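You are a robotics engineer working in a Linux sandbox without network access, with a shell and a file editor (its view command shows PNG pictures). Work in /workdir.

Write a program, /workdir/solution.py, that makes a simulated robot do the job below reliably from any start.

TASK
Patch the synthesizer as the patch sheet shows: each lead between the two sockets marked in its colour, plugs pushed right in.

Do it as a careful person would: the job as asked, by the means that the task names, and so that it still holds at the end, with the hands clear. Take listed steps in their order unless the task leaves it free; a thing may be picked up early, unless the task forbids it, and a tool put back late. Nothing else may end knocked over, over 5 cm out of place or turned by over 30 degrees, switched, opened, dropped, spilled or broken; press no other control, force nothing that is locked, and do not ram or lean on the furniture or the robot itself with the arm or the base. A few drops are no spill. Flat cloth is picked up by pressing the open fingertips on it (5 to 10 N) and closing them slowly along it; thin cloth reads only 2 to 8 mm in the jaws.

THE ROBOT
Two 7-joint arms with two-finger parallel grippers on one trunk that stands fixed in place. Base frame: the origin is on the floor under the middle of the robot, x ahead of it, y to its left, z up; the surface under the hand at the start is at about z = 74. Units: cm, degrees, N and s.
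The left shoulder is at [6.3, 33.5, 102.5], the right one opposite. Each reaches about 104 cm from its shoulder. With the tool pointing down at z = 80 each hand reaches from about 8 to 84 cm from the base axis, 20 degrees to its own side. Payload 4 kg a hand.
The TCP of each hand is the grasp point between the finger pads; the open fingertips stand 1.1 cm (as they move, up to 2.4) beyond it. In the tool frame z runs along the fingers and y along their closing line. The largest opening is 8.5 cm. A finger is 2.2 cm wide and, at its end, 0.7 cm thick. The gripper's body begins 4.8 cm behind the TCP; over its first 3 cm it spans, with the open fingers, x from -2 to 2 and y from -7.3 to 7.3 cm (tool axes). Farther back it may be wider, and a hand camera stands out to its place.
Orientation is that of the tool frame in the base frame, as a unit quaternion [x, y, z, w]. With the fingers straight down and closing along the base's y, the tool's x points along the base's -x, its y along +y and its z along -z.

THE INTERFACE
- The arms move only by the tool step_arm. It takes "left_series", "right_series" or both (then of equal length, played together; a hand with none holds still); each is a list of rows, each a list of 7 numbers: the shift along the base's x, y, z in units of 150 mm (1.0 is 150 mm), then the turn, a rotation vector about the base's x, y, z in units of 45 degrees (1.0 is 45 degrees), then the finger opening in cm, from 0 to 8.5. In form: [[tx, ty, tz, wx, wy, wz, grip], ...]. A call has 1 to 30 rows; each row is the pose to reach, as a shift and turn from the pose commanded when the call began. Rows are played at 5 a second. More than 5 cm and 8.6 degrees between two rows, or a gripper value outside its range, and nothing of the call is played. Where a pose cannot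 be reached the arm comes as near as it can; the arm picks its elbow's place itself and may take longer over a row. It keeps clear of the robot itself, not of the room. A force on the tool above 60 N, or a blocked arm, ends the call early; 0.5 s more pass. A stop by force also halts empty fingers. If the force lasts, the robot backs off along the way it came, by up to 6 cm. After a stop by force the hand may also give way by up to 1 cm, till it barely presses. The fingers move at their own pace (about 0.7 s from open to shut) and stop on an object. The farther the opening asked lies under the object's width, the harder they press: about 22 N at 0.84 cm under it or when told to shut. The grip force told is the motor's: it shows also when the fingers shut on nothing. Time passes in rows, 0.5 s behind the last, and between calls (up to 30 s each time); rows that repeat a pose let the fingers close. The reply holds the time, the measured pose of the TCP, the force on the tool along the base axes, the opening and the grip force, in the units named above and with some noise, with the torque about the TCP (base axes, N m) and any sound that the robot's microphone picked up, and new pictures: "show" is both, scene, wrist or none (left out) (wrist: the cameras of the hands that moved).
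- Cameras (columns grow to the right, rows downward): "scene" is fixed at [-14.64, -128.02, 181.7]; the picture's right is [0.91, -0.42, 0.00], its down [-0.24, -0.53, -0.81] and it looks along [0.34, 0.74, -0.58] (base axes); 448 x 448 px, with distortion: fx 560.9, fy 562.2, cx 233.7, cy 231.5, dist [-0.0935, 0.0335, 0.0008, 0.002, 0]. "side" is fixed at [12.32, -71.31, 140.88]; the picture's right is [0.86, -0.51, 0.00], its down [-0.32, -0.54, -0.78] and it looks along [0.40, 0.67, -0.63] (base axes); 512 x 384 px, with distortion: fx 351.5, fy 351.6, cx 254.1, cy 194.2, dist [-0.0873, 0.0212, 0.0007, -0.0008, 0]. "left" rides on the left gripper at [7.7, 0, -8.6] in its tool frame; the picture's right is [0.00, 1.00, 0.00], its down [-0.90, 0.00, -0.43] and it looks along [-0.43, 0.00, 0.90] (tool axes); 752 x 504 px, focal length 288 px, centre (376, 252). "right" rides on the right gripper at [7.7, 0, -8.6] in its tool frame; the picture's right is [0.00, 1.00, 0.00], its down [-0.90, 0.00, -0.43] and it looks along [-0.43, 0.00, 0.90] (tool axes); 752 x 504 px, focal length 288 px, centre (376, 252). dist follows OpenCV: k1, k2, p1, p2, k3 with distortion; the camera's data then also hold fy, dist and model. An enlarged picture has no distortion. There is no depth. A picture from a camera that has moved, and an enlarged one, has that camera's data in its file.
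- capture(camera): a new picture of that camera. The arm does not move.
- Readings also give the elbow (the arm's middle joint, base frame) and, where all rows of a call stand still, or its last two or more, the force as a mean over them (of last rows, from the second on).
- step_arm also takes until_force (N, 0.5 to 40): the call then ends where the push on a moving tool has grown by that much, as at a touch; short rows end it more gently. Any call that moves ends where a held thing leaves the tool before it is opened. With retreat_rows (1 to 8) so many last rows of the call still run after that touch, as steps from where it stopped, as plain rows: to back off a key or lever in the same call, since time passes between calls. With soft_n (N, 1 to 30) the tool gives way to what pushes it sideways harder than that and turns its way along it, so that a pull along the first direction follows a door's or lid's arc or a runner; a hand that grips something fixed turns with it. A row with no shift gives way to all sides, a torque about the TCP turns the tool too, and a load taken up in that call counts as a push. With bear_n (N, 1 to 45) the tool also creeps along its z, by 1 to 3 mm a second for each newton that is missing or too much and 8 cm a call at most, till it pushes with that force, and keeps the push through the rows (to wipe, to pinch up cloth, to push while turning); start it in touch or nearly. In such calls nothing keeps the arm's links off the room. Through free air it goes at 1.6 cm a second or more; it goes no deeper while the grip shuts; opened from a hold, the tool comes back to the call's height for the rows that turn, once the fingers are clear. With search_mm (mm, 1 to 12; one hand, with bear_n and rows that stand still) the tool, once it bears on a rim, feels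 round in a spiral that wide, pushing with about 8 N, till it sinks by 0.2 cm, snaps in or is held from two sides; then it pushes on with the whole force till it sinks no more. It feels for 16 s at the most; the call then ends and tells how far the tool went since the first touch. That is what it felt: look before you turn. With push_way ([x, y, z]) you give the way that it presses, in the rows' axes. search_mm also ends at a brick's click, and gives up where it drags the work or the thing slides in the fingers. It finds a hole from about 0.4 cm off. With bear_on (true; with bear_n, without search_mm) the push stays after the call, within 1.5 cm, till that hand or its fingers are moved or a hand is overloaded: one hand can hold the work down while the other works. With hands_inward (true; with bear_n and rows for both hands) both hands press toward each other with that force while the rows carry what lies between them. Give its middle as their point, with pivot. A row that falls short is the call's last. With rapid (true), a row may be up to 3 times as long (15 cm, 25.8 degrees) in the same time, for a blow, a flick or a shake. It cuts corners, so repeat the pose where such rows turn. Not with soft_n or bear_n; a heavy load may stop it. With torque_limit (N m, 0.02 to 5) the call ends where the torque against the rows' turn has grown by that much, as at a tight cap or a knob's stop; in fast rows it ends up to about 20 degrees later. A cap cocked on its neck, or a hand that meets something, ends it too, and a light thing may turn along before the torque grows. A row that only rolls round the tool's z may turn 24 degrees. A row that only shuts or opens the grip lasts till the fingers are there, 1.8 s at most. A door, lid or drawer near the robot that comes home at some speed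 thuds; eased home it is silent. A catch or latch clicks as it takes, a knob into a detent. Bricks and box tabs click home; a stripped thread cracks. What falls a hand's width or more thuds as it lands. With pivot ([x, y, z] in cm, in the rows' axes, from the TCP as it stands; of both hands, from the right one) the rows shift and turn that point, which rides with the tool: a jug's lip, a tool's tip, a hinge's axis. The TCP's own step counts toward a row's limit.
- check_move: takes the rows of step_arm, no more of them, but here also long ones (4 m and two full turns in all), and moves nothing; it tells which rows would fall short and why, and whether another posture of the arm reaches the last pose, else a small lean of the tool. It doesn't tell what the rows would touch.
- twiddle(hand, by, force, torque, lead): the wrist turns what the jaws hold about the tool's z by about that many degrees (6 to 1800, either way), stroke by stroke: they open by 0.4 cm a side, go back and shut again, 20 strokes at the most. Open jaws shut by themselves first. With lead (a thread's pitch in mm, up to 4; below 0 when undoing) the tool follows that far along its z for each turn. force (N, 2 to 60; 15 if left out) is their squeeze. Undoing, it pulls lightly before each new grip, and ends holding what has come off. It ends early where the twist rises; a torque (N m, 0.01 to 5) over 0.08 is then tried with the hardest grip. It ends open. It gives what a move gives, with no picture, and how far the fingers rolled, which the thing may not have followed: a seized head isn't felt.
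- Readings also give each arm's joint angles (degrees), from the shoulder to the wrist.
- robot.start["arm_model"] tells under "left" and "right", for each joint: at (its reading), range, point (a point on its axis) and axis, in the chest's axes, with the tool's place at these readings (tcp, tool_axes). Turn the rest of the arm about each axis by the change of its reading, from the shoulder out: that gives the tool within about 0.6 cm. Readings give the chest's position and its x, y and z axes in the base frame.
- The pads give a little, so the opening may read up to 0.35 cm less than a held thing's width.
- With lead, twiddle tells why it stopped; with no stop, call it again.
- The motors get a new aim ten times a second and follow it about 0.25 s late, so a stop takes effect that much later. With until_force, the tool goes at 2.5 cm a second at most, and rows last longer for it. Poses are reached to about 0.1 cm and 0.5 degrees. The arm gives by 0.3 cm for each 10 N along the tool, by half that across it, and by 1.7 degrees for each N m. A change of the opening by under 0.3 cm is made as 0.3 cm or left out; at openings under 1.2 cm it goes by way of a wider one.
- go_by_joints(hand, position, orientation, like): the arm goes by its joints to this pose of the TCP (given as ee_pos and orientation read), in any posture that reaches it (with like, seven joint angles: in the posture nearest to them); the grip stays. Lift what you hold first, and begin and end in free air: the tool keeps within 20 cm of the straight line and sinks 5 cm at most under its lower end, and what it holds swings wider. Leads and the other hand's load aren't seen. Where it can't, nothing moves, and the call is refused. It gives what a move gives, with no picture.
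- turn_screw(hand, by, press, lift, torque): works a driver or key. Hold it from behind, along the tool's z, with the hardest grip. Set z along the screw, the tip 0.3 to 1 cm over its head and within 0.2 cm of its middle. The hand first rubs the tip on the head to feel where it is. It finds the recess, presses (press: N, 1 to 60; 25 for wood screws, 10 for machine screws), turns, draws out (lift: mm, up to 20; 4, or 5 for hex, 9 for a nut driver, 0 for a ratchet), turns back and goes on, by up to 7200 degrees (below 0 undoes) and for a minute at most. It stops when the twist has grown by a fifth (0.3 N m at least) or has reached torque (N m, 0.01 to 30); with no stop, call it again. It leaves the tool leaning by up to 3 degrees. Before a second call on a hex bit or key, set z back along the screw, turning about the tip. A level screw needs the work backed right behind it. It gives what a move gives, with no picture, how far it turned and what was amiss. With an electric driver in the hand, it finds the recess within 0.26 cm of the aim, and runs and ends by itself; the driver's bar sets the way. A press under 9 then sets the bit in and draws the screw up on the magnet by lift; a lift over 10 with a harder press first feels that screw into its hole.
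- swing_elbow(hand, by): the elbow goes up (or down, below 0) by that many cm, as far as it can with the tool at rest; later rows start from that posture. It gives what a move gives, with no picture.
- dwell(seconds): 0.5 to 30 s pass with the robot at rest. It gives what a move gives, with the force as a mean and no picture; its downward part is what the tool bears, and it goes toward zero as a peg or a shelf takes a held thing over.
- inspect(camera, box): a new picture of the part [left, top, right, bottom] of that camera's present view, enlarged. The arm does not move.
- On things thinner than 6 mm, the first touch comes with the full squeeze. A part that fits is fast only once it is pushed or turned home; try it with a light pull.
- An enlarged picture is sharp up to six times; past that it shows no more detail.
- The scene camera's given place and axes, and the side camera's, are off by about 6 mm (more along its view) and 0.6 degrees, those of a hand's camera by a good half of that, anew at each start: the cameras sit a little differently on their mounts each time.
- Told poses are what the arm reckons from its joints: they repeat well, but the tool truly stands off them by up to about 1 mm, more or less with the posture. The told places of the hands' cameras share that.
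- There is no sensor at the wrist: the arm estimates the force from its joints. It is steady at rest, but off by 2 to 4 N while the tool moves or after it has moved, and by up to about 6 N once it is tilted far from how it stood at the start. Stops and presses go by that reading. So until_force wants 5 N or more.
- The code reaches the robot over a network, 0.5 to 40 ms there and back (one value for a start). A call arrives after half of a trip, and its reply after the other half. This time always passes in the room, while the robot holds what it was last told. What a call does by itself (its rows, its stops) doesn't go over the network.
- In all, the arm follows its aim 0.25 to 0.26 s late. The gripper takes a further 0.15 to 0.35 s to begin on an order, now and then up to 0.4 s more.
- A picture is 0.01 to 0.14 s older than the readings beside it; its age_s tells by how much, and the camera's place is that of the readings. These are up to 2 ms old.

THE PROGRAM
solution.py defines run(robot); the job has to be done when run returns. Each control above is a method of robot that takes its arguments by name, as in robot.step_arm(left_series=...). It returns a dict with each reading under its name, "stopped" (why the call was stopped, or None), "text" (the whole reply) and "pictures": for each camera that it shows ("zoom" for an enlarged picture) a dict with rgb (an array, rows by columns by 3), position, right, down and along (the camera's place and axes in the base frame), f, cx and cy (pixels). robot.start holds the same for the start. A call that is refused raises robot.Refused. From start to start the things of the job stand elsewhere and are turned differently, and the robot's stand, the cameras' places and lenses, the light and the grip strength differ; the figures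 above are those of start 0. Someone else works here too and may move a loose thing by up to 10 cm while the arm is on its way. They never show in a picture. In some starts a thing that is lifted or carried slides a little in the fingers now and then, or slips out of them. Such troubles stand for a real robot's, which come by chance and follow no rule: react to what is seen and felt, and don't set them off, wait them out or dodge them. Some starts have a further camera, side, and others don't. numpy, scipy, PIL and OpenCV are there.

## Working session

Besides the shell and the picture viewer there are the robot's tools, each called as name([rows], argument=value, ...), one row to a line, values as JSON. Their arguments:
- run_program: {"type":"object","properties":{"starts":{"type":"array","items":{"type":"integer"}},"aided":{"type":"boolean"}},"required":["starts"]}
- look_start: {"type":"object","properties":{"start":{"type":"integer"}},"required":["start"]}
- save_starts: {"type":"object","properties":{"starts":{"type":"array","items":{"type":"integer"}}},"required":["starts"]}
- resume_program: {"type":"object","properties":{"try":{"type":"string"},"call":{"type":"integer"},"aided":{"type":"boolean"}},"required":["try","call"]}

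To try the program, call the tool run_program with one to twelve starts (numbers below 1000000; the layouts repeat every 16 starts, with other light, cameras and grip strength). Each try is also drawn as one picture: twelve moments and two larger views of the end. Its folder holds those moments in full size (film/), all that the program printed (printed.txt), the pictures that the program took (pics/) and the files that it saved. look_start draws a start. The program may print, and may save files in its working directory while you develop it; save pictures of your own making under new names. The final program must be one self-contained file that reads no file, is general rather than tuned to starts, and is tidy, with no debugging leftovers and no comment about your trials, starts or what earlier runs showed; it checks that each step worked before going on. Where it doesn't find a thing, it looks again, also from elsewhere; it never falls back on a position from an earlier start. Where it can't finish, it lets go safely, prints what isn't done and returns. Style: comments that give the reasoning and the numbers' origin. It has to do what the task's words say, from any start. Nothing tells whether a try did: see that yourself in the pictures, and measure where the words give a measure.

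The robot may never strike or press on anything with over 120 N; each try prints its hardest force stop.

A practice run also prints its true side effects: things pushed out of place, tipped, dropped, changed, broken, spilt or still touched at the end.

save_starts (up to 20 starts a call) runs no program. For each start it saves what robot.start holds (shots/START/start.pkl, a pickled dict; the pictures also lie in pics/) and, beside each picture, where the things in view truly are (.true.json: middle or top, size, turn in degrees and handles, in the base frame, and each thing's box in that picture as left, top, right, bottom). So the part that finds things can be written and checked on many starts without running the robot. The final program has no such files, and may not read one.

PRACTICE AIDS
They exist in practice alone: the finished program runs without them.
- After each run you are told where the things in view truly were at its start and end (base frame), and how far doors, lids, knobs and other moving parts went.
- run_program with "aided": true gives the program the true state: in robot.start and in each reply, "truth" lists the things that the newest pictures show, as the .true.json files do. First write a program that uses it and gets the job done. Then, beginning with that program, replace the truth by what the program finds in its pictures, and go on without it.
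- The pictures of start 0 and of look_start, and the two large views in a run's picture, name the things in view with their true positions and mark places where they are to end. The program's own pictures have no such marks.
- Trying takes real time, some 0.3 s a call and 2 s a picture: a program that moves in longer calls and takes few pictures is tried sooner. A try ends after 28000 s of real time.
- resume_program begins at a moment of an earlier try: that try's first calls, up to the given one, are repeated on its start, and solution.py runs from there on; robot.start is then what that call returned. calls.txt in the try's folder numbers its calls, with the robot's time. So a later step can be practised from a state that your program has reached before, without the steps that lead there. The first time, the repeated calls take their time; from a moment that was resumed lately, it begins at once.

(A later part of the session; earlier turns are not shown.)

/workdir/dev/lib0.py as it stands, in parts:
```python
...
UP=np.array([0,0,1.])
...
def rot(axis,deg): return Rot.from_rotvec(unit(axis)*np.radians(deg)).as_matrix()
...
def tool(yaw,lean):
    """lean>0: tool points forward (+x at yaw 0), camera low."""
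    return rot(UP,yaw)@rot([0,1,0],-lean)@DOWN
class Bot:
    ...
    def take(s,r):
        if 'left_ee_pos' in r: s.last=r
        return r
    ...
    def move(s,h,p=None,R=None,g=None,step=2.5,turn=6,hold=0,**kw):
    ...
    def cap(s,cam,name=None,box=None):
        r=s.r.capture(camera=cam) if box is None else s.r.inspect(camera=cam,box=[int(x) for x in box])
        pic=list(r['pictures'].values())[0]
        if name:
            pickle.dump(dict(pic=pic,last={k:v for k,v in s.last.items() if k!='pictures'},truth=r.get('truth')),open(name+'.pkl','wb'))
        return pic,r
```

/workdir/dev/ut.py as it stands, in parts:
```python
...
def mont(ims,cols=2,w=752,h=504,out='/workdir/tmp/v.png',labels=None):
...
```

run_program(starts=[0], aided=true)

```text
start 0: the program ran to its end; ended at 32 s after 16 calls; force stops 0; side effects: red lead b is still touched; picture: runs/003_start0/film.png
truly, at the start (base frame, cm): red patch lead middle [54.5, -33.8, 74.4]; red plug middle [43.3, -35.6, 74.7], turned -92.0 degrees; red plug middle [43.5, -31.7, 74.7], turned 88.0 degrees; yellow patch lead middle [48.7, -15.0, 74.3]; yellow plug middle [37.6, -17.0, 74.7], turned -90.0 degrees; yellow plug middle [37.6, -13.0, 74.7], turned 90.0 degrees; green patch lead middle [45.9, -7.5, 74.3]; green plug middle [34.8, -9.7, 74.7], turned -89.0 degrees; green plug middle [34.7, -5.8, 74.7], turned 92.0 degrees; blue patch lead middle [52.6, -40.5, 74.3]; blue plug middle [41.6, -42.9, 74.7], turned -86.0 degrees; blue plug middle [41.4, -39.0, 74.7], turned 94.0 degrees; purple patch lead middle [55.0, -20.9, 74.3]; purple plug middle [44.4, -24.6, 74.7], turned -81.0 degrees; purple plug middle [43.7, -20.7, 74.7], turned 99.0 degrees; synthesizer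 amp knob middle [46.8, 5.2, 80.0], turned to 135.0 degrees (shut 0.0, open 270.0)
truly, at the end (base frame, cm): red patch lead middle [55.0, -32.9, 89.1]; red plug middle [49.7, -33.5, 75.7], turned 84.0 degrees; red plug middle [47.4, -31.7, 92.3], turned 1.0 degrees; yellow patch lead middle [48.7, -15.0, 74.3]; yellow plug middle [37.6, -17.0, 74.7], turned -90.0 degrees; yellow plug middle [37.6, -13.0, 74.7], turned 90.0 degrees; green patch lead middle [45.9, -7.5, 74.3]; green plug middle [34.8, -9.7, 74.7], turned -89.0 degrees; green plug middle [34.7, -5.8, 74.7], turned 92.0 degrees; blue patch lead middle [52.6, -40.5, 74.3]; blue plug middle [41.6, -42.9, 74.7], turned -86.0 degrees; blue plug middle [41.4, -39.0, 74.7], turned 94.0 degrees; purple patch lead middle [55.0, -20.9, 74.3]; purple plug middle [44.4, -24.6, 74.7], turned -81.0 degrees; purple plug middle [43.7, -20.7, 74.7], turned 99.0 degrees; synthesizer amp knob middle [46.8, 5.2, 80.0], turned to 135.0 degrees (shut 0.0, open 270.0)
truly, parts that move: synthesizer amp knob turns from 0 (shut) to 270 (open) degrees: 135 at the start, 135 to 135 on the way, 135 at the end
5.3] None
    {'name': 'red patch lead', 'centre': [54.5, -33.8, 74.4], 'corners': [[46.9, -31.7, 74.7], [46.8, -35.7, 74.7], [60.4, -35.6, 74.2], [60.1, -31.7, 74.2]], 'top_z': 74.7}
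    {'name': 'red plug', 'centre': [43.3, -35.6, 74.7], 'yaw': -92.0, 'tilt': 90, 'foot_top_z': [74.0, 75.4]}
    {'name': 'red plug', 'centre': [43.4, -31.6, 74.7], 'yaw': 63.0, 'tilt': 90, 'foot_top_z': [74.0, 75.4]}
right -> [ 45.53 -31.81  84.51] err 0.06 0.3 F [-1.3, -0.6, -2.2] w 1.39 21.9 q [20.6, 69.3, 50.1, 63.5, -30.1, 113.2, -154.5] None
    {'name': 'red patch lead', 'centre': [54.3, -33.3, 77.4], 'corners': [[47.0, -31.9, 82.7], [46.8, -36.2, 74.7], [59.7, -34.1, 75.0], [59.4, -30.8, 77.2]], 'top_z': 82.7}
    {'name': 'red plug', 'centre': [43.3, -36.1, 74.7], 'yaw': 88.0, 'tilt': 90, 'foot_top_z': [73.7, 75.7]}
    {'name': 'red plug', 'centre': [43.5, -31.7, 82.7], 'yaw': 59.0, 'tilt': 90, 'foot_top_z': [82.0, 83.4]}
right -> [ 45.47 -31.84  90.2 ] err 0.31 4.6 F [1.2, -0.3, -1.8] w 1.39 22.1 q [47.9, 14.5, 54.1, 144.8, -127.3, 15.7, -54.7] None
    {'name': 'red patch lead', 'centre': [52.9, -33.8, 85.3], 'corners': [[46.7, -36.3, 75.3], [57.2, -33.9, 83.7], [57.5, -33.3, 86.0], [47.4, -31.8, 91.5]], 'top_z': 93.9}
    {'name': 'red plug', 'centre': [43.2, -36.6, 74.8], 'yaw': 95.0, 'tilt': 82, 'foot_top_z': [73.6, 76.0]}
    {'name': 'red plug', 'centre': [47.1, -31.9, 88.0], 'yaw': 0.0, 'tilt': 5, 'foot_top_z': [84.3, 91.7]}
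right -> [ 45.55 -31.68 106.58] err 0.13 0.3 F [1.6, -0.8, -1.6] w 1.39 22.4 q [31.1, -14.0, 21.3, 128.1, -156.4, -26.6, -26.0] None
    {'name': 'red patch lead', 'centre': [51.9, -31.2, 97.9], 'corners': [[47.3, -31.7, 108.0], [47.4, -31.7, 108.5], [52.5, -31.9, 84.0], [53.4, -30.2, 97.9]], 'top_z': 110.1}
    {'name': 'red plug', 'centre': [52.6, -31.5, 79.1], 'yaw': 142.0, 'tilt': 4, 'foot_top_z': [75.3, 82.8]}
    {'name': 'red plug', 'centre': [47.4, -31.7, 104.5], 'yaw': 1.0, 'tilt': 0, 'foot_top_z': [100.8, 108.2]}
right -> [ 45.56 -31.72  94.32] err 9.82 0.3 F [1.6, 0.1, -2.1] w 1.39 22.0 q [111.9, -36.0, 80.9, 145.0, -80.7, -47.5, -101.2] None
    {'name': 'red patch lead', 'centre': [55.0, -32.9, 89.1], 'corners': [[47.4, -31.7, 95.8], [47.4, -31.7, 96.2], [59.1, -33.5, 85.9], [59.3, -32.4, 89.6]], 'top_z': 98.0}
    {'name': 'red plug', 'centre': [49.7, -33.5, 75.7], 'yaw': 84.0, 'tilt': 65, 'foot_top_z': [73.4, 78.1]}
    {'name': 'red plug', 'centre': [47.4, -31.7, 92.3], 'yaw': 1.0, 'tilt': 1, 'foot_top_z': [88.6, 96.0]}
```

```bash
cd /workdir/dev; head -30 ../runs/003_start0/printed.txt | cut -c1-200 | grep -v "^ "; python3 -c "
from ut import *
r='/workdir/runs/003_start0/'
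mont([r+n+'.pkl' for n in ['b1','b2','b3','b4','b5','b7']],cols=3,w=560,h=375)
"
```

```text
time_s: 11.5
left_ee_pos: [44.96, -0.0, 100.08]
left_orientation: [0.595, 0.707, -0.246, 0.293]
left_ft_force: [0.0, 5.0, -3.7]
left_torque: [-0.7, -0.1, -0.14]
left_gripper_width: 8.51
left_grip_force: 0.0
left_joint angles: [28.1, 18.2, 13.0, 112.8, -66.0, 48.5, -70.0]
left_elbow: [17.99, 27.2, 142.39]
right_ee_pos: [48.18, -40.55, 103.16]
right_orientation: [-0.001, 1.0, 0.0, 0.001]
right_ft_force: [0.6, 0.4, -0.9]
right_torque: [-0.03, 0.09, 0.0]
right_gripper_width: 8.51
right_grip_force: 0.0
right_joint angles: [34.6, 27.6, 69.4, 90.0, -26.1, 80.6, -143.0]
right_elbow: [23.01, -22.41, 139.5]
chest position: [-0.01, -0.0, 102.47]
chest axes: [[1.0, 0.0, 0.0], [0.0, 1.0, 0.0], [0.0, 0.0, 1.0]]
right -> [ 45.45 -31.81  84.51] err 0.06 0.1 F [-1.3, -2.1, -0.2] w 2.61 0.0 q [20.8, 69.7, 50.7, 63.4, -30.4, 113.6, -154.2] None
right -> [ 45.53 -31.76  76.45] err 0.07 0.2 F [-1.7, -1.1, 0.5] w 2.61 0.2 q [19.8, 77.0, 48.3, 62.2, -34.3, 107.9, -155.6] None
right -> [ 45.43 -31.71  76.53] err 0.09 0.3 F [-0.8, -0.7, 0.2] w 1.39 21.6 q [20.0, 76.6, 48.3, 63.0, -34.3, 107.3, -155.3] None
right -> [ 45.53 -31.81  84.51] err 0.06 0.3 F [-1.3, -0.6, -2.2] w 1.39 21.9 q [20.6, 69.3, 50.1, 63.5, -30.1, 113.2, -154.5] None
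right -> [ 45.47 -31.84  90.2 ] err 0.31 4.6 F [1.2, -0.3, -1.8] w 1.39 22.1 q [47.9, 14.5, 54.1, 144.8, -127.3, 15.7, -54.7] None
```

View /workdir/tmp/v.png

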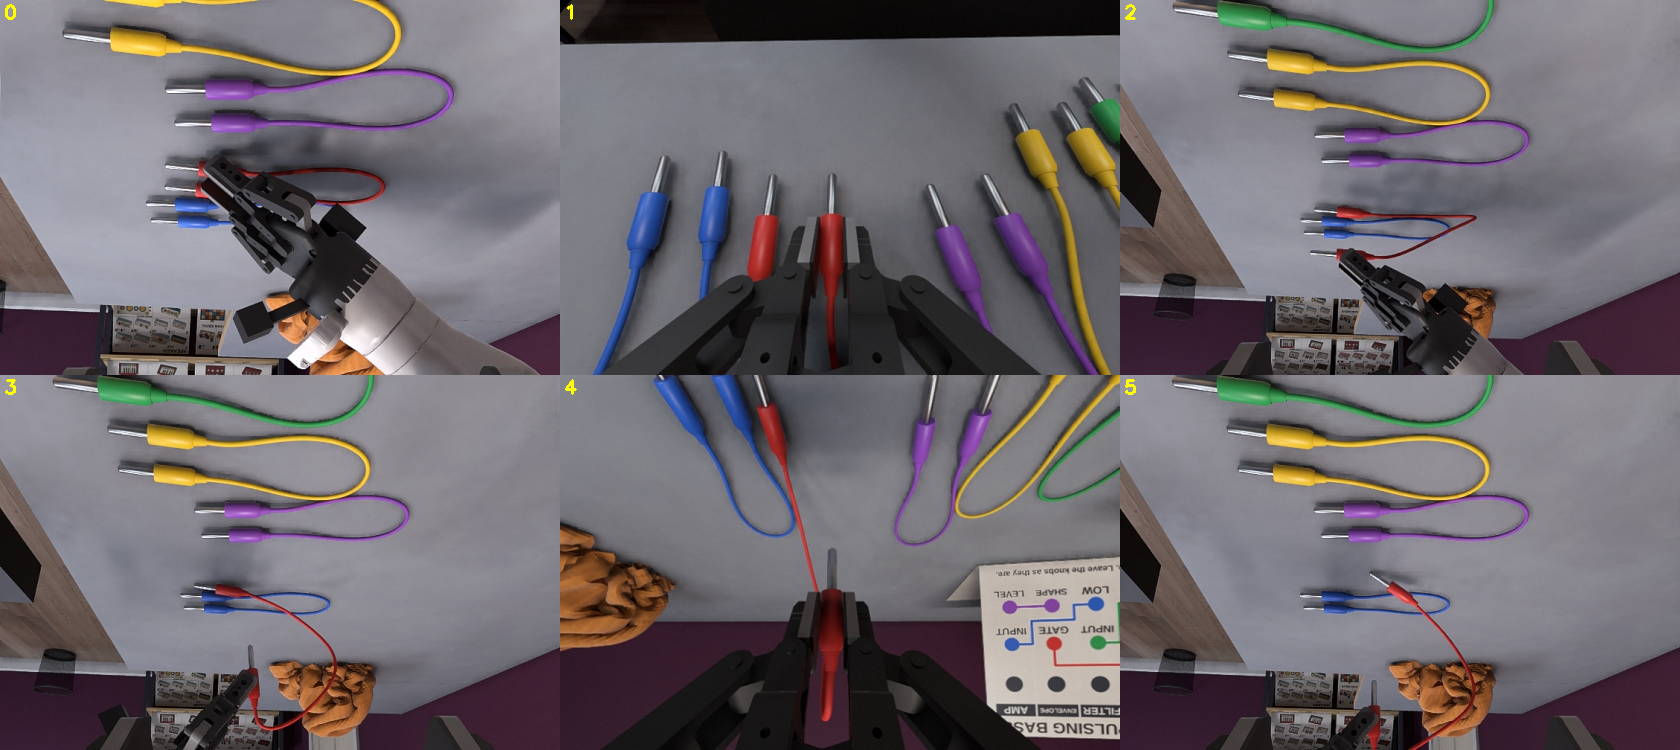

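```bash
cd /workdir; cat > dev/e3.py <<'E'
def axial(point,a,u,beta,pad=1.2):
    c,s=np.cos(np.radians(beta)),np.sin(np.radians(beta))
    z=c*a-s*u; x=s*a+c*u; R=np.c_[x,np.cross(z,x),z]
    return point-pad*z,R
def show(r,name):
    for t in r.get('truth') or []:
        if name in t['name'] and 'plug' in t['name']: print('   ',{k:v for k,v in t.items() if k not in('box','size','foot_top_z')})
def zoomat(b,cam,P,name,half=60):
    pic=b.r.start['pictures'][cam]; d=np.array(P)-pic['position']; z=d@pic['along']
    u,v=pic['cx']+pic['f']*(d@pic['right'])/z,pic['cy']+pic['f']*(d@pic['down'])/z
    return b.cap(cam,name,[u-half*1.3,v-half,u+half*1.3,v+half])
def run(robot):
    b=Bot(robot)
    a=rot(UP,2)@np.array([-1.,0,0])
    tip=np.array([43.5,-31.7,74.7])+3.7*a
    p=tip-1.4*a; p[2]=76.55; R=tool(2,0)
    b.move('right',p+[0,0,5],R,g=2.0)
    b.move('right',p,R,step=1,until_force=6)
    b.move('right',p,R,g=0,hold=4)
    show(b.cap('right','c0')[1],'red')
    b.move('right',p+[0,0,8],R)
    H=np.array([40,-22,90.]); RH=tool(90,45)
    b.move('right',H,RH)
    a=RH[:,0]; u=-RH[:,2]
    tip=H+RH@[1.4,0,1.85]
    print('pred centre',tip-3.7*a)
    p,R=axial(tip-4.9*a,a,u,20)
    b.move('left',p-12*R[:,2],R,g=3.5)
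    show(b.cap('left','c1')[1],'red')
    b.move('left',p,R,step=1,until_force=6)
    show(b.cap('left','c2')[1],'red')
    zoomat(b,'side',H+[0,2,3],'c3')
    b.move('left',p,R,g=0,hold=4)
    b.move('right',H,RH,g=3,hold=3)
    b.move('right',H-8*RH[:,2],RH)
    show(b.cap('left','c4')[1],'red')
    b.move('left',p+[0,5,0],tool(90,20))
    show(zoomat(b,'side',H+[0,2,-3],'c5',80)[1],'red')
E
cat dev/lib0.py dev/e3.py > solution.py
```

```text
(no output)
```

run_program(starts=[0], aided=true)

```text
start 0: the program ran to its end; ended at 27 s after 17 calls; force stops 0; side effects: red lead b is still touched; picture: runs/004_start0/film.png
truly, at the start (base frame, cm): red patch lead middle [54.5, -33.8, 74.4]; red plug middle [43.3, -35.6, 74.7], turned -92.0 degrees; red plug middle [43.5, -31.7, 74.7], turned 88.0 degrees; yellow patch lead middle [48.7, -15.0, 74.3]; yellow plug middle [37.6, -17.0, 74.7], turned -90.0 degrees; yellow plug middle [37.6, -13.0, 74.7], turned 90.0 degrees; green patch lead middle [45.9, -7.5, 74.3]; green plug middle [34.8, -9.7, 74.7], turned -89.0 degrees; green plug middle [34.7, -5.8, 74.7], turned 92.0 degrees; blue patch lead middle [52.6, -40.5, 74.3]; blue plug middle [41.6, -42.9, 74.7], turned -86.0 degrees; blue plug middle [41.4, -39.0, 74.7], turned 94.0 degrees; purple patch lead middle [55.0, -20.9, 74.3]; purple plug middle [44.4, -24.6, 74.7], turned -81.0 degrees; purple plug middle [43.7, -20.7, 74.7], turned 99.0 degrees; synthesizer amp knob middle [46.8, 5.2, 80.0], turned to 135.0 degrees (shut 0.0, open 270.0)
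truly, at the end (base frame, cm): red patch lead middle [43.3, -11.1, 86.3]; red plug middle [44.5, -23.7, 75.7], turned 175.0 degrees; red plug middle [40.0, -12.2, 90.0], turned 96.0 degrees; yellow patch lead middle [48.7, -15.0, 74.3]; yellow plug middle [37.6, -17.0, 74.7], turned -90.0 degrees; yellow plug middle [37.6, -13.0, 74.7], turned 90.0 degrees; green patch lead middle [45.9, -7.5, 74.3]; green plug middle [34.8, -9.7, 74.7], turned -89.0 degrees; green plug middle [34.7, -5.8, 74.7], turned 92.0 degrees; blue patch lead middle [52.6, -40.4, 74.3]; blue plug middle [41.6, -42.9, 74.7], turned -86.0 degrees; blue plug middle [41.4, -39.0, 74.7], turned 95.0 degrees; purple patch lead middle [54.9, -20.6, 74.3]; purple plug middle [44.1, -22.7, 74.7], turned -90.0 degrees; purple plug middle [43.7, -20.7, 74.7], turned 99.0 degrees; synthesizer amp knob middle [46.8, 5.2, 80.0], turned to 135.0 degrees (shut 0.0, open 270.0)
truly, parts that move: synthesizer amp knob turns from 0 (shut) to 270 (open) degrees: 135 at the start, 135 to 135 on the way, 135 at the end
right -> [ 41.13 -31.79  81.52] err 0.08 0.2 F [-0.7, 0.4, -1.0] w 2.05 0.0 q [40.4, 37.1, 55.1, 123.8, -46.2, 43.1, -132.4] None
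right -> [ 41.22 -31.79  76.5 ] err 0.05 0.2 F [0.1, -0.5, -0.1] w 2.05 0.0 q [34.5, 42.7, 46.8, 125.4, -56.2, 36.5, -124.3] None
right -> [ 41.19 -31.78  76.66] err 0.11 0.4 F [0.9, 0.7, 0.5] w 0.63 20.6 q [34.6, 42.5, 46.9, 125.4, -55.8, 36.6, -124.2] None
    {'name': 'red plug', 'centre': [43.3, -35.6, 74.7], 'yaw': -92.0, 'tilt': 90}
    {'name': 'red plug', 'centre': [43.5, -31.7, 74.7], 'yaw': 86.0, 'tilt': 89}
right -> [ 41.21 -31.84  84.53] err 0.06 0.2 F [0.6, 0.4, -2.2] w 0.63 20.3 q [43.6, 33.6, 59.4, 122.2, -40.8, 46.9, -136.6] None
right -> [ 40.03 -21.98  90.06] err 0.07 0.3 F [0.9, 0.1, -2.2] w 0.63 20.4 q [1.3, 30.5, 26.3, 122.5, -58.4, 70.3, -24.4] None
pred centre [ 40.   -19.07  90.32]
left -> [ 40.06 -12.6  103.11] err 0.07 0.2 F [0.9, 3.4, -3.0] w 3.56 0.0 q [44.1, 24.1, 1.1, 84.0, -22.4, 56.3, 56.7] None
    {'name': 'red plug', 'centre': [45.0, -28.1, 74.8], 'yaw': -177.0, 'tilt': 82}
    {'name': 'red plug', 'centre': [40.1, -19.0, 90.3], 'yaw': 99.0, 'tilt': 44}
left -> [ 39.9  -17.8   92.26] err 0.13 0.3 F [-0.1, 3.8, -1.7] w 3.56 0.2 q [47.2, 35.0, -1.4, 86.8, -23.4, 41.7, 57.2] None
    {'name': 'red plug', 'centre': [45.0, -28.1, 74.8], 'yaw': -177.0, 'tilt': 82}
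    {'name': 'red plug', 'centre': [40.1, -19.0, 90.3], 'yaw': 99.0, 'tilt': 44}
left -> [ 40.07 -17.66  92.23] err 0.09 0.3 F [-0.8, 3.8, -2.4] w 1.39 21.8 q [46.4, 35.0, -1.9, 87.1, -23.9, 41.5, 58.0] None
right -> [ 40.   -21.97  90.02] err 0.04 0.1 F [1.4, 0.8, -2.3] w 3.0 0.0 q [1.6, 30.3, 26.3, 122.5, -58.1, 70.0, -24.6] None
right -> [ 40.   -27.7   95.56] err 0.11 0.2 F [-0.1, -0.9, -3.8] w 3.0 0.0 q [-3.7, 25.3, 30.0, 115.5, -48.6, 80.2, -30.0] None
    {'name': 'red plug', 'centre': [45.0, -27.3, 74.8], 'yaw': -176.0, 'tilt': 82}
    {'name': 'red plug', 'centre': [40.1, -19.0, 90.3], 'yaw': 98.0, 'tilt': 44}
left -> [ 39.95 -12.71  92.35] err 0.11 0.7 F [0.2, -1.4, -1.2] w 1.39 21.9 q [63.7, 55.2, 13.9, 44.7, 0.7, 97.0, 35.9] None
    {'name': 'red plug', 'centre': [44.5, -23.7, 75.7], 'yaw': 175.0, 'tilt': 65}
    {'name': 'red plug', 'centre': [40.0, -12.2, 90.0], 'yaw': 96.0, 'tilt': 1}
```

```bash
cd /workdir/dev; python3 -c "
from ut import *
r='/workdir/runs/004_start0/'
mont([r+n+'.pkl' for n in ['c0','c1','c2','c3','c4','c5']],cols=3,w=560,h=375)
"
```

```text
(no output)
```

View /workdir/tmp/v.png

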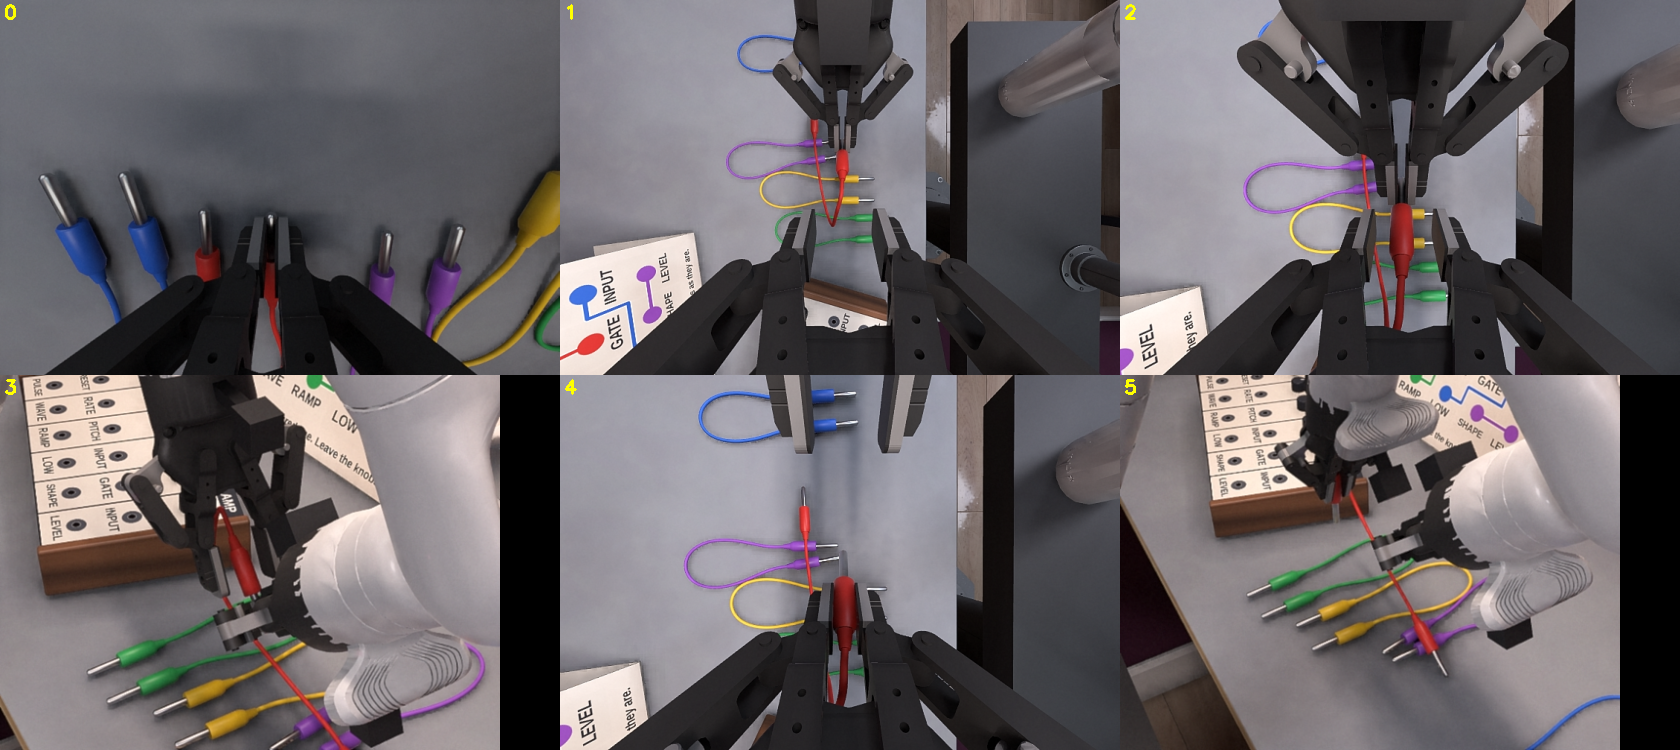

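```bash
cd /workdir; cat > dev/e4.py <<'E'
def joints(b,h,p,R,like):
    r=b.take(b.r.go_by_joints(hand=h,position=list(map(float,p)),orientation=Rot.from_matrix(R).as_quat().tolist(),like=like))
    print(h,r[h+'_joint angles'],r[h+'_elbow'],r['time_s'],r['stopped'])
def run(robot):
    b=Bot(robot)
    b.move('left',[42,22,113],tool(0,0),g=8.5)
    b.cap('left','L0')
    b.move('left',[46,18,108],tool(0,35))
    b.cap('left','L1')
    b.move('left',[42,26,106],tool(90,0))
    b.cap('left','L2')
    b.move('left',[42,16,106],tool(90,25))
    b.cap('left','L3')
    b.move('left',[36,22,106],tool(175,0))
    b.cap('left','L4')
    b.move('left',[32,32,118],tool(90,0))
    joints(b,'right',[44,-22,108],tool(20,0),[20,25,10,90,0,70,-140])
    b.move('right',[44,-22,108],tool(0,0))
    b.cap('right','R0')
    b.move('right',[42,5,100],tool(90,25))
    b.cap('right','R1')
    b.move('right',[42,5,102],tool(30,10))
    b.cap('right','R2')
    b.move('right',[38,5,102],tool(150,10))
    b.cap('right','R3')
E
cat dev/lib0.py dev/e4.py > solution.py
```

```text
(no output)
```

run_program(starts=[3,7,11,20])

```text
start 3: the program ran to its end; ended at 44 s after 20 calls; force stops 0; side effects: none; picture: runs/005_start3/film.png
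truly, at the start (base frame, cm): red patch lead middle [44.5, -25.9, 74.3]; red plug middle [33.7, -29.8, 74.7], turned -84.0 degrees; red plug middle [33.3, -25.9, 74.7], turned 96.0 degrees; yellow patch lead middle [48.7, -5.2, 74.5]; yellow plug middle [37.6, -6.9, 74.7], turned -90.0 degrees; yellow plug middle [37.6, -3.0, 74.7], turned -90.0 degrees; green patch lead middle [58.0, -3.1, 74.3]; green plug middle [46.9, -4.9, 74.7], turned -91.0 degrees; green plug middle [46.9, -1.0, 74.7], turned 90.0 degrees; blue patch lead middle [53.7, -31.4, 74.3]; blue plug middle [42.6, -33.4, 74.7], turned -90.0 degrees; blue plug middle [42.7, -29.7, 74.7], turned 93.0 degrees; purple patch lead middle [48.7, -11.8, 74.3]; purple plug middle [37.6, -13.8, 74.7], turned -90.0 degrees; purple plug middle [37.6, -9.8, 74.7], turned 90.0 degrees; synthesizer amp knob middle [51.7, 17.3, 80.0], turned to 135.0 degrees (shut 0.0, open 270.0)
truly, at the end (base frame, cm): red patch lead middle [44.5, -25.9, 74.3]; red plug middle [33.7, -29.8, 74.7], turned -84.0 degrees; red plug middle [33.3, -25.9, 74.7], turned 96.0 degrees; yellow patch lead middle [48.7, -5.2, 74.5]; yellow plug middle [37.6, -6.9, 74.7], turned -90.0 degrees; yellow plug middle [37.6, -3.0, 74.7], turned -90.0 degrees; green patch lead middle [58.0, -3.1, 74.3]; green plug middle [46.9, -4.9, 74.7], turned -91.0 degrees; green plug middle [46.9, -1.0, 74.7], turned 90.0 degrees; blue patch lead middle [53.7, -31.4, 74.3]; blue plug middle [42.6, -33.4, 74.7], turned -90.0 degrees; blue plug middle [42.7, -29.7, 74.7], turned 93.0 degrees; purple patch lead middle [48.7, -11.8, 74.3]; purple plug middle [37.6, -13.8, 74.7], turned -90.0 degrees; purple plug middle [37.6, -9.8, 74.7], turned 90.0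 degrees; synthesizer amp knob middle [51.7, 17.3, 80.0], turned to 135.0 degrees (shut 0.0, open 270.0)
truly, parts that move: synthesizer amp knob turns from 0 (shut) to 270 (open) degrees: 135 at the start, 135 to 135 on the way, 135 at the end; synthesizer filter knob turns from 0 (shut) to 270 (open) degrees: 135 at the start, 135 to 135 on the way, 135 at the end; synthesizer envelope knob turns from 0 (shut) to 270 (open) degrees: 135 at the start, 135 to 135 on the way, 135 at the end; synthesizer wobble knob turns from 0 (shut) to 270 (open) degrees: 135 at the start, 135 to 135 on the way, 135 at the end
left -> [ 42.01  22.   113.  ] err 0.01 0.2 F [1.1, -1.5, 1.5] w 8.51 0.0 q [-11.9, 11.1, -35.9, 80.9, 6.4, 90.0, 156.4] None
left -> [ 45.94  17.92 108.03] err 0.10 0.5 F [1.1, 0.0, 1.0] w 8.51 0.0 q [-9.3, -3.1, -40.6, 113.0, 24.4, 41.6, 133.9] None
left -> [ 42.06  26.09 106.03] err 0.11 0.3 F [-0.2, -1.7, 0.4] w 8.51 0.1 q [-14.8, 10.2, -30.4, 94.1, 5.2, 76.9, 73.5] None
left -> [ 42.03  15.9  105.97] err 0.11 0.2 F [0.6, -3.2, 0.9] w 8.51 0.1 q [18.9, 26.7, -33.6, 79.3, 29.9, 98.5, 36.9] None
left -> [ 35.97  22.1  106.  ] err 0.10 0.2 F [1.5, -0.9, 0.7] w 8.51 0.1 q [2.6, 2.4, -18.1, 101.6, 1.0, 75.9, -15.9] None
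left -> [ 31.99  32.02 118.02] err 0.03 0.5 F [1.2, -1.9, 0.1] w 8.51 0.1 q [-2.0, -7.1, -3.2, 88.4, -0.4, 98.4, 89.2] None
right [45.1, 12.8, 37.5, 88.0, -7.9, 82.0, -167.0] [13.31, -26.6, 143.41] 31.8 None
right -> [ 43.96 -21.92 108.05] err 0.10 0.3 F [-1.2, 1.0, 0.5] w 8.51 0.0 q [67.1, 19.6, 71.7, 88.8, -18.8, 84.9, -174.9] None
right -> [42.01  4.98 99.99] err 0.02 0.4 F [0.0, 0.1, 0.2] w 8.51 0.1 q [64.2, 24.6, 42.7, 95.5, -45.1, 61.6, -95.3] None
right -> [ 41.99   5.07 102.04] err 0.08 0.2 F [0.6, 1.4, -0.6] w 8.51 0.2 q [86.1, 33.8, 65.1, 83.4, -32.4, 72.3, -170.4] None
right -> [ 38.04   4.88 102.06] err 0.14 0.2 F [-0.8, 0.1, 0.9] w 8.51 0.1 q [61.6, 30.2, 30.8, 74.8, -24.0, 84.0, -59.9] None

start 7: the program ran to its end; ended at 44 s after 20 calls; force stops 0; side effects: none; picture: runs/005_start7/film.png
truly, at the start (base frame, cm): red patch lead middle [48.8, -18.4, 74.3]; red plug middle [37.7, -20.5, 74.7], turned -90.0 degrees; red plug middle [37.7, -16.5, 74.7], turned 91.0 degrees; yellow patch lead middle [43.7, 0.0, 74.3]; yellow plug middle [32.6, -2.0, 74.7], turned -90.0 degrees; yellow plug middle [32.6, 2.0, 74.7], turned 90.0 degrees; green patch lead middle [53.9, 12.3, 74.4]; green plug middle [43.2, 8.1, 74.7], turned -79.0 degrees; green plug middle [42.5, 12.0, 74.7], turned 101.0 degrees; blue patch lead middle [49.2, -25.7, 74.3]; blue plug middle [38.1, -27.5, 74.7], turned -91.0 degrees; blue plug middle [38.1, -23.6, 74.7], turned 89.0 degrees; purple patch lead middle [45.2, -7.4, 74.3]; purple plug middle [34.1, -9.5, 74.7], turned -90.0 degrees; purple plug middle [34.1, -5.5, 74.7], turned 91.0 degrees; synthesizer envelope knob middle [46.2, 26.4, 80.0], turned to 135.0 degrees (shut 0.0, open 270.0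)
truly, at the end (base frame, cm): red patch lead middle [48.8, -18.4, 74.3]; red plug middle [37.7, -20.5, 74.7], turned -90.0 degrees; red plug middle [37.7, -16.5, 74.7], turned 91.0 degrees; yellow patch lead middle [43.7, 0.0, 74.3]; yellow plug middle [32.6, -2.0, 74.7], turned -90.0 degrees; yellow plug middle [32.6, 2.0, 74.7], turned 90.0 degrees; green patch lead middle [53.9, 12.3, 74.4]; green plug middle [43.2, 8.1, 74.7], turned -79.0 degrees; green plug middle [42.5, 12.0, 74.7], turned 101.0 degrees; blue patch lead middle [49.2, -25.7, 74.3]; blue plug middle [38.1, -27.5, 74.7], turned -91.0 degrees; blue plug middle [38.1, -23.6, 74.7], turned 89.0 degrees; purple patch lead middle [45.2, -7.4, 74.3]; purple plug middle [34.1, -9.5, 74.7], turned -90.0 degrees; purple plug middle [34.1, -5.5, 74.7], turned 91.0 degrees; synthesizer amp knob middle [45.3, 21.1, 80.0], turned to 135.0 degrees (shut 0.0, open 270.0)
truly, parts that move: synthesizer envelope knob turns from 0 (shut) to 270 (open) degrees: 135 at the start, 135 to 135 on the way, 135 at the end; synthesizer amp knob turns from 0 (shut) to 270 (open) degrees: 135 at the start, 135 to 135 on the way, 135 at the end; synthesizer filter knob turns from 0 (shut) to 270 (open) degrees: 135 at the start, 135 to 135 on the way, 135 at the end
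left -> [ 41.97  22.01 112.98] err 0.04 0.2 F [0.8, 0.7, -2.9] w 8.52 0.0 q [-9.6, 10.6, -33.0, 81.2, 5.8, 89.7, 157.1] None
left -> [ 45.97  17.94 108.03] err 0.07 0.6 F [-1.7, 1.3, -1.6] w 8.52 0.0 q [-6.4, -2.9, -37.6, 112.5, 23.7, 42.2, 134.5] None
left -> [ 42.08  26.04 105.98] err 0.09 0.2 F [0.6, -1.6, -2.8] w 8.52 0.1 q [-12.4, 10.0, -27.7, 94.1, 4.9, 76.9, 74.0] None
left -> [ 41.95  15.93 106.04] err 0.09 0.3 F [0.0, -0.1, -0.9] w 8.52 0.2 q [20.9, 25.8, -30.0, 79.7, 28.6, 97.6, 38.3] None
left -> [ 36.1   22.06 105.97] err 0.12 0.1 F [0.9, -1.0, -2.0] w 8.52 0.1 q [5.8, 2.5, -14.5, 101.6, 0.6, 75.9, -15.6] None
left -> [ 31.93  31.96 118.05] err 0.09 0.4 F [-0.1, 0.2, -2.3] w 8.52 0.0 q [1.2, -6.9, -0.9, 88.2, 0.2, 98.8, 87.9] None
right [46.2, 12.8, 38.6, 88.0, -7.9, 82.0, -166.9] [13.23, -26.41, 143.4] 31.7 None
right -> [ 43.98 -21.99 107.99] err 0.02 0.4 F [-1.4, 0.3, 1.1] w 8.52 0.1 q [66.6, 19.5, 70.8, 88.8, -18.5, 84.8, -175.4] None
right -> [42.01  4.98 99.92] err 0.08 0.2 F [-1.6, -1.3, 1.3] w 8.52 0.1 q [63.4, 24.8, 41.9, 95.2, -45.0, 62.0, -94.9] None
right -> [ 42.03   5.02 102.11] err 0.12 0.2 F [-1.5, -0.8, 2.1] w 8.52 0.2 q [86.0, 33.5, 64.7, 83.4, -32.2, 72.1, -170.3] None
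right -> [ 38.01   4.94 102.  ] err 0.06 0.2 F [-0.6, -0.5, 1.2] w 8.52 0.0 q [61.7, 30.0, 30.7, 75.2, -24.0, 83.4, -60.2] None

start 11: the program ran to its end; ended at 32 s after 20 calls; force stops 0; side effects: none; picture: runs/005_start11/film.png
truly, at the start (base frame, cm): red patch lead middle [60.8, -34.8, 74.3]; red plug middle [49.5, -35.7, 74.7], turned -97.0 degrees; red plug middle [50.0, -31.8, 74.7], turned 83.0 degrees; yellow patch lead middle [58.7, -15.0, 74.3]; yellow plug middle [47.6, -17.0, 74.7], turned -90.0 degrees; yellow plug middle [47.6, -13.0, 74.7], turned 90.0 degrees; green patch lead middle [71.1, -10.5, 74.5]; green plug middle [60.0, -10.4, 74.7], turned -96.0 degrees; green plug middle [60.4, -6.5, 74.7], turned 84.0 degrees; blue patch lead middle [63.7, -41.6, 74.4]; blue plug middle [52.6, -43.4, 74.7], turned -90.0 degrees; blue plug middle [52.6, -39.4, 74.7], turned 90.0 degrees; purple patch lead middle [60.5, -22.9, 74.3]; purple plug middle [49.3, -24.2, 74.7], turned -94.0 degrees; purple plug middle [49.5, -20.2, 74.7], turned 87.0 degrees; synthesizer amp knob middle [58.2, 3.7, 80.0], turned to 135.0 degrees (shut 0.0, open 270.0)
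truly, at the end (base frame, cm): red patch lead middle [60.8, -34.8, 74.3]; red plug middle [49.5, -35.7, 74.7], turned -97.0 degrees; red plug middle [50.0, -31.8, 74.7], turned 83.0 degrees; yellow patch lead middle [58.7, -15.0, 74.3]; yellow plug middle [47.6, -17.0, 74.7], turned -90.0 degrees; yellow plug middle [47.6, -13.0, 74.7], turned 90.0 degrees; green patch lead middle [71.1, -10.5, 74.5]; green plug middle [60.0, -10.4, 74.7], turned -96.0 degrees; green plug middle [60.4, -6.5, 74.7], turned 84.0 degrees; blue patch lead middle [63.7, -41.6, 74.4]; blue plug middle [52.6, -43.4, 74.7], turned -90.0 degrees; blue plug middle [52.6, -39.4, 74.7], turned 90.0 degrees; purple patch lead middle [60.5, -22.9, 74.3]; purple plug middle [49.3, -24.2, 74.7], turned -94.0 degrees; purple plug middle [49.5, -20.2, 74.7], turned 87.0 degrees; synthesizer amp knob middle [58.2, 3.7, 80.0], turned to 135.0 degrees (shut 0.0, open 270.0)
truly, parts that move: synthesizer amp knob turns from 0 (shut) to 270 (open) degrees: 135 at the start, 135 to 135 on the way, 135 at the end; synthesizer tone knob turns from 0 (shut) to 270 (open) degrees: 135 at the start, 135 to 135 on the way, 135 at the end; synthesizer wobble knob turns from 0 (shut) to 270 (open) degrees: 135 at the start, 135 to 135 on the way, 135 at the end; synthesizer filter knob turns from 0 (shut) to 270 (open) degrees: 135 at the start, 135 to 135 on the way, 135 at the end
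left -> [ 42.01  22.03 113.08] err 0.09 0.3 F [1.7, -0.1, -2.4] w 8.52 0.0 q [18.6, 8.3, 2.3, 81.8, -0.5, 89.7, 163.7] None
left -> [ 46.02  17.97 107.92] err 0.09 0.4 F [0.6, 0.5, -2.3] w 8.52 0.0 q [26.2, -3.1, -7.3, 114.0, 27.8, 42.5, 130.4] None
left -> [ 42.04  25.96 106.06] err 0.08 0.4 F [1.4, -2.0, -2.1] w 8.52 0.1 q [13.7, 8.2, 3.5, 95.0, -0.7, 76.8, 79.6] None
left -> [ 41.89  15.97 106.  ] err 0.11 0.3 F [1.2, -0.5, -1.8] w 8.52 0.0 q [39.8, 22.8, -0.1, 80.5, 19.1, 93.3, 48.5] None
left -> [ 36.08  22.14 105.96] err 0.17 0.1 F [0.4, -1.4, -3.5] w 8.52 0.0 q [31.8, 1.7, 12.6, 102.3, -0.4, 76.0, -14.0] None
left -> [ 31.96  31.92 118.  ] err 0.09 0.3 F [2.0, 0.7, -1.2] w 8.52 0.1 q [32.8, -8.7, 24.9, 89.1, 3.5, 98.7, 82.3] None
right [46.6, 12.8, 39.3, 88.1, -8.2, 81.9, -166.7] [13.21, -26.39, 143.41] 19.1 None
right -> [ 43.98 -22.02 108.04] err 0.05 0.3 F [1.3, -1.6, -1.1] w 8.52 0.1 q [66.5, 19.5, 70.9, 88.7, -18.6, 85.0, -175.2] None
right -> [ 42.06   5.05 100.02] err 0.08 0.3 F [3.2, 0.0, 0.0] w 8.52 0.0 q [63.9, 24.6, 42.2, 95.4, -44.9, 61.6, -95.3] None
right -> [ 41.94   4.95 101.99] err 0.08 0.3 F [2.5, -1.9, -1.4] w 8.52 0.0 q [86.1, 33.6, 64.8, 83.6, -32.2, 72.1, -170.3] None
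right -> [ 37.99   4.96 101.98] err 0.05 0.4 F [1.7, -1.5, 0.8] w 8.52 0.1 q [61.9, 30.1, 30.8, 75.1, -23.9, 83.5, -60.4] None

start 20: the program ran to its end; ended at 45 s after 20 calls; force stops 0; side effects: none; picture: runs/005_start20/film.png
truly, at the start (base frame, cm): red patch lead middle [49.3, -28.0, 74.3]; red plug middle [38.4, -31.1, 74.7], turned -85.0 degrees; red plug middle [38.0, -27.1, 74.7], turned 96.0 degrees; yellow patch lead middle [48.7, -9.9, 74.3]; yellow plug middle [37.6, -12.0, 74.7], turned -90.0 degrees; yellow plug middle [37.6, -8.0, 74.7], turned 90.0 degrees; green patch lead middle [48.7, -0.1, 74.3]; green plug middle [37.5, -1.2, 74.7], turned -95.0 degrees; green plug middle [37.8, 2.7, 74.7], turned 86.0 degrees; blue patch lead middle [53.7, -36.4, 74.3]; blue plug middle [42.6, -38.4, 74.7], turned -90.0 degrees; blue plug middle [42.6, -34.4, 74.7], turned 90.0 degrees; purple patch lead middle [48.4, -16.7, 74.3]; purple plug middle [37.4, -19.0, 74.7], turned -88.0 degrees; purple plug middle [37.2, -15.0, 74.7], turned 92.0 degrees; synthesizer amp knob middle [44.1, 11.0, 80.0], turned to 135.0 degrees (shut 0.0, open 270.0)
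truly, at the end (base frame, cm): red patch lead middle [49.3, -28.0, 74.3]; red plug middle [38.4, -31.1, 74.7], turned -85.0 degrees; red plug middle [38.0, -27.1, 74.7], turned 96.0 degrees; yellow patch lead middle [48.7, -9.9, 74.3]; yellow plug middle [37.6, -12.0, 74.7], turned -90.0 degrees; yellow plug middle [37.6, -8.0, 74.7], turned 90.0 degrees; green patch lead middle [48.7, -0.1, 74.3]; green plug middle [37.5, -1.2, 74.7], turned -95.0 degrees; green plug middle [37.8, 2.7, 74.7], turned 86.0 degrees; blue patch lead middle [53.7, -36.4, 74.3]; blue plug middle [42.6, -38.4, 74.7], turned -90.0 degrees; blue plug middle [42.6, -34.4, 74.7], turned 90.0 degrees; purple patch lead middle [48.4, -16.7, 74.3]; purple plug middle [37.4, -19.0, 74.7], turned -88.0 degrees; purple plug middle [37.2, -15.0, 74.7], turned 92.0 degrees; synthesizer amp knob middle [44.1, 11.0, 80.0], turned to 135.0 degrees (shut 0.0, open 270.0)
truly, parts that move: synthesizer amp knob turns from 0 (shut) to 270 (open) degrees: 135 at the start, 135 to 135 on the way, 135 at the end; synthesizer filter knob turns from 0 (shut) to 270 (open) degrees: 135 at the start, 135 to 135 on the way, 135 at the end; synthesizer envelope knob turns from 0 (shut) to 270 (open) degrees: 135 at the start, 135 to 135 on the way, 135 at the end; synthesizer tone knob turns from 0 (shut) to 270 (open) degrees: 135 at the start, 135 to 135 on the way, 135 at the end
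left -> [ 41.94  22.04 113.04] err 0.08 0.3 F [-0.4, -0.3, -0.2] w 8.51 0.0 q [-8.8, 10.3, -31.8, 81.3, 5.5, 89.7, 157.4] None
left -> [ 46.04  17.98 107.98] err 0.05 0.5 F [-0.3, -1.0, -0.4] w 8.51 0.2 q [-5.2, -2.8, -36.5, 112.6, 24.2, 42.2, 134.0] None
left -> [ 42.03  26.05 106.  ] err 0.06 0.4 F [0.9, -0.1, -1.7] w 8.51 0.0 q [-11.3, 9.7, -26.4, 94.4, 4.6, 76.7, 74.1] None
left -> [ 42.    15.94 106.03] err 0.07 0.1 F [-0.4, 0.4, -0.2] w 8.51 0.1 q [21.4, 25.6, -28.9, 79.7, 28.1, 97.3, 38.9] None
left -> [ 35.98  22.04 105.99] err 0.05 0.5 F [1.6, -1.4, 0.0] w 8.51 0.0 q [6.6, 2.4, -13.5, 101.6, 0.2, 76.1, -14.8] None
left -> [ 31.96  31.98 118.  ] err 0.04 0.3 F [0.5, -0.9, 1.2] w 8.51 0.0 q [2.1, -7.2, 0.1, 88.5, 0.0, 98.4, 88.0] None
right [45.0, 12.6, 37.1, 88.0, -7.6, 81.9, -167.3] [13.31, -26.7, 143.49] 32.1 None
right -> [ 43.99 -21.96 108.02] err 0.05 0.2 F [0.9, 0.5, 1.6] w 8.51 0.1 q [66.7, 19.4, 70.8, 88.8, -18.4, 84.7, -175.3] None
right -> [41.97  4.98 99.97] err 0.05 0.5 F [0.9, 0.9, 2.1] w 8.51 0.1 q [64.1, 24.8, 42.3, 95.0, -44.5, 62.1, -95.7] None
right -> [ 42.     5.01 102.04] err 0.04 0.5 F [-1.0, -1.1, 1.1] w 8.51 0.0 q [86.7, 33.7, 65.4, 83.7, -32.1, 71.8, -170.9] None
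right -> [ 38.01   4.91 101.94] err 0.11 0.5 F [0.6, 0.3, 1.3] w 8.51 0.2 q [61.7, 30.5, 30.6, 74.5, -23.8, 84.2, -60.2] None
```

```bash
cd /workdir/dev; python3 -c "
from ut import *
mont([f'/workdir/runs/005_start{s}/{n}.pkl' for s in (3,7,11) for n in ['L0','L1','R0']],cols=3,w=560,h=375)
"
```

```text
(no output)
```

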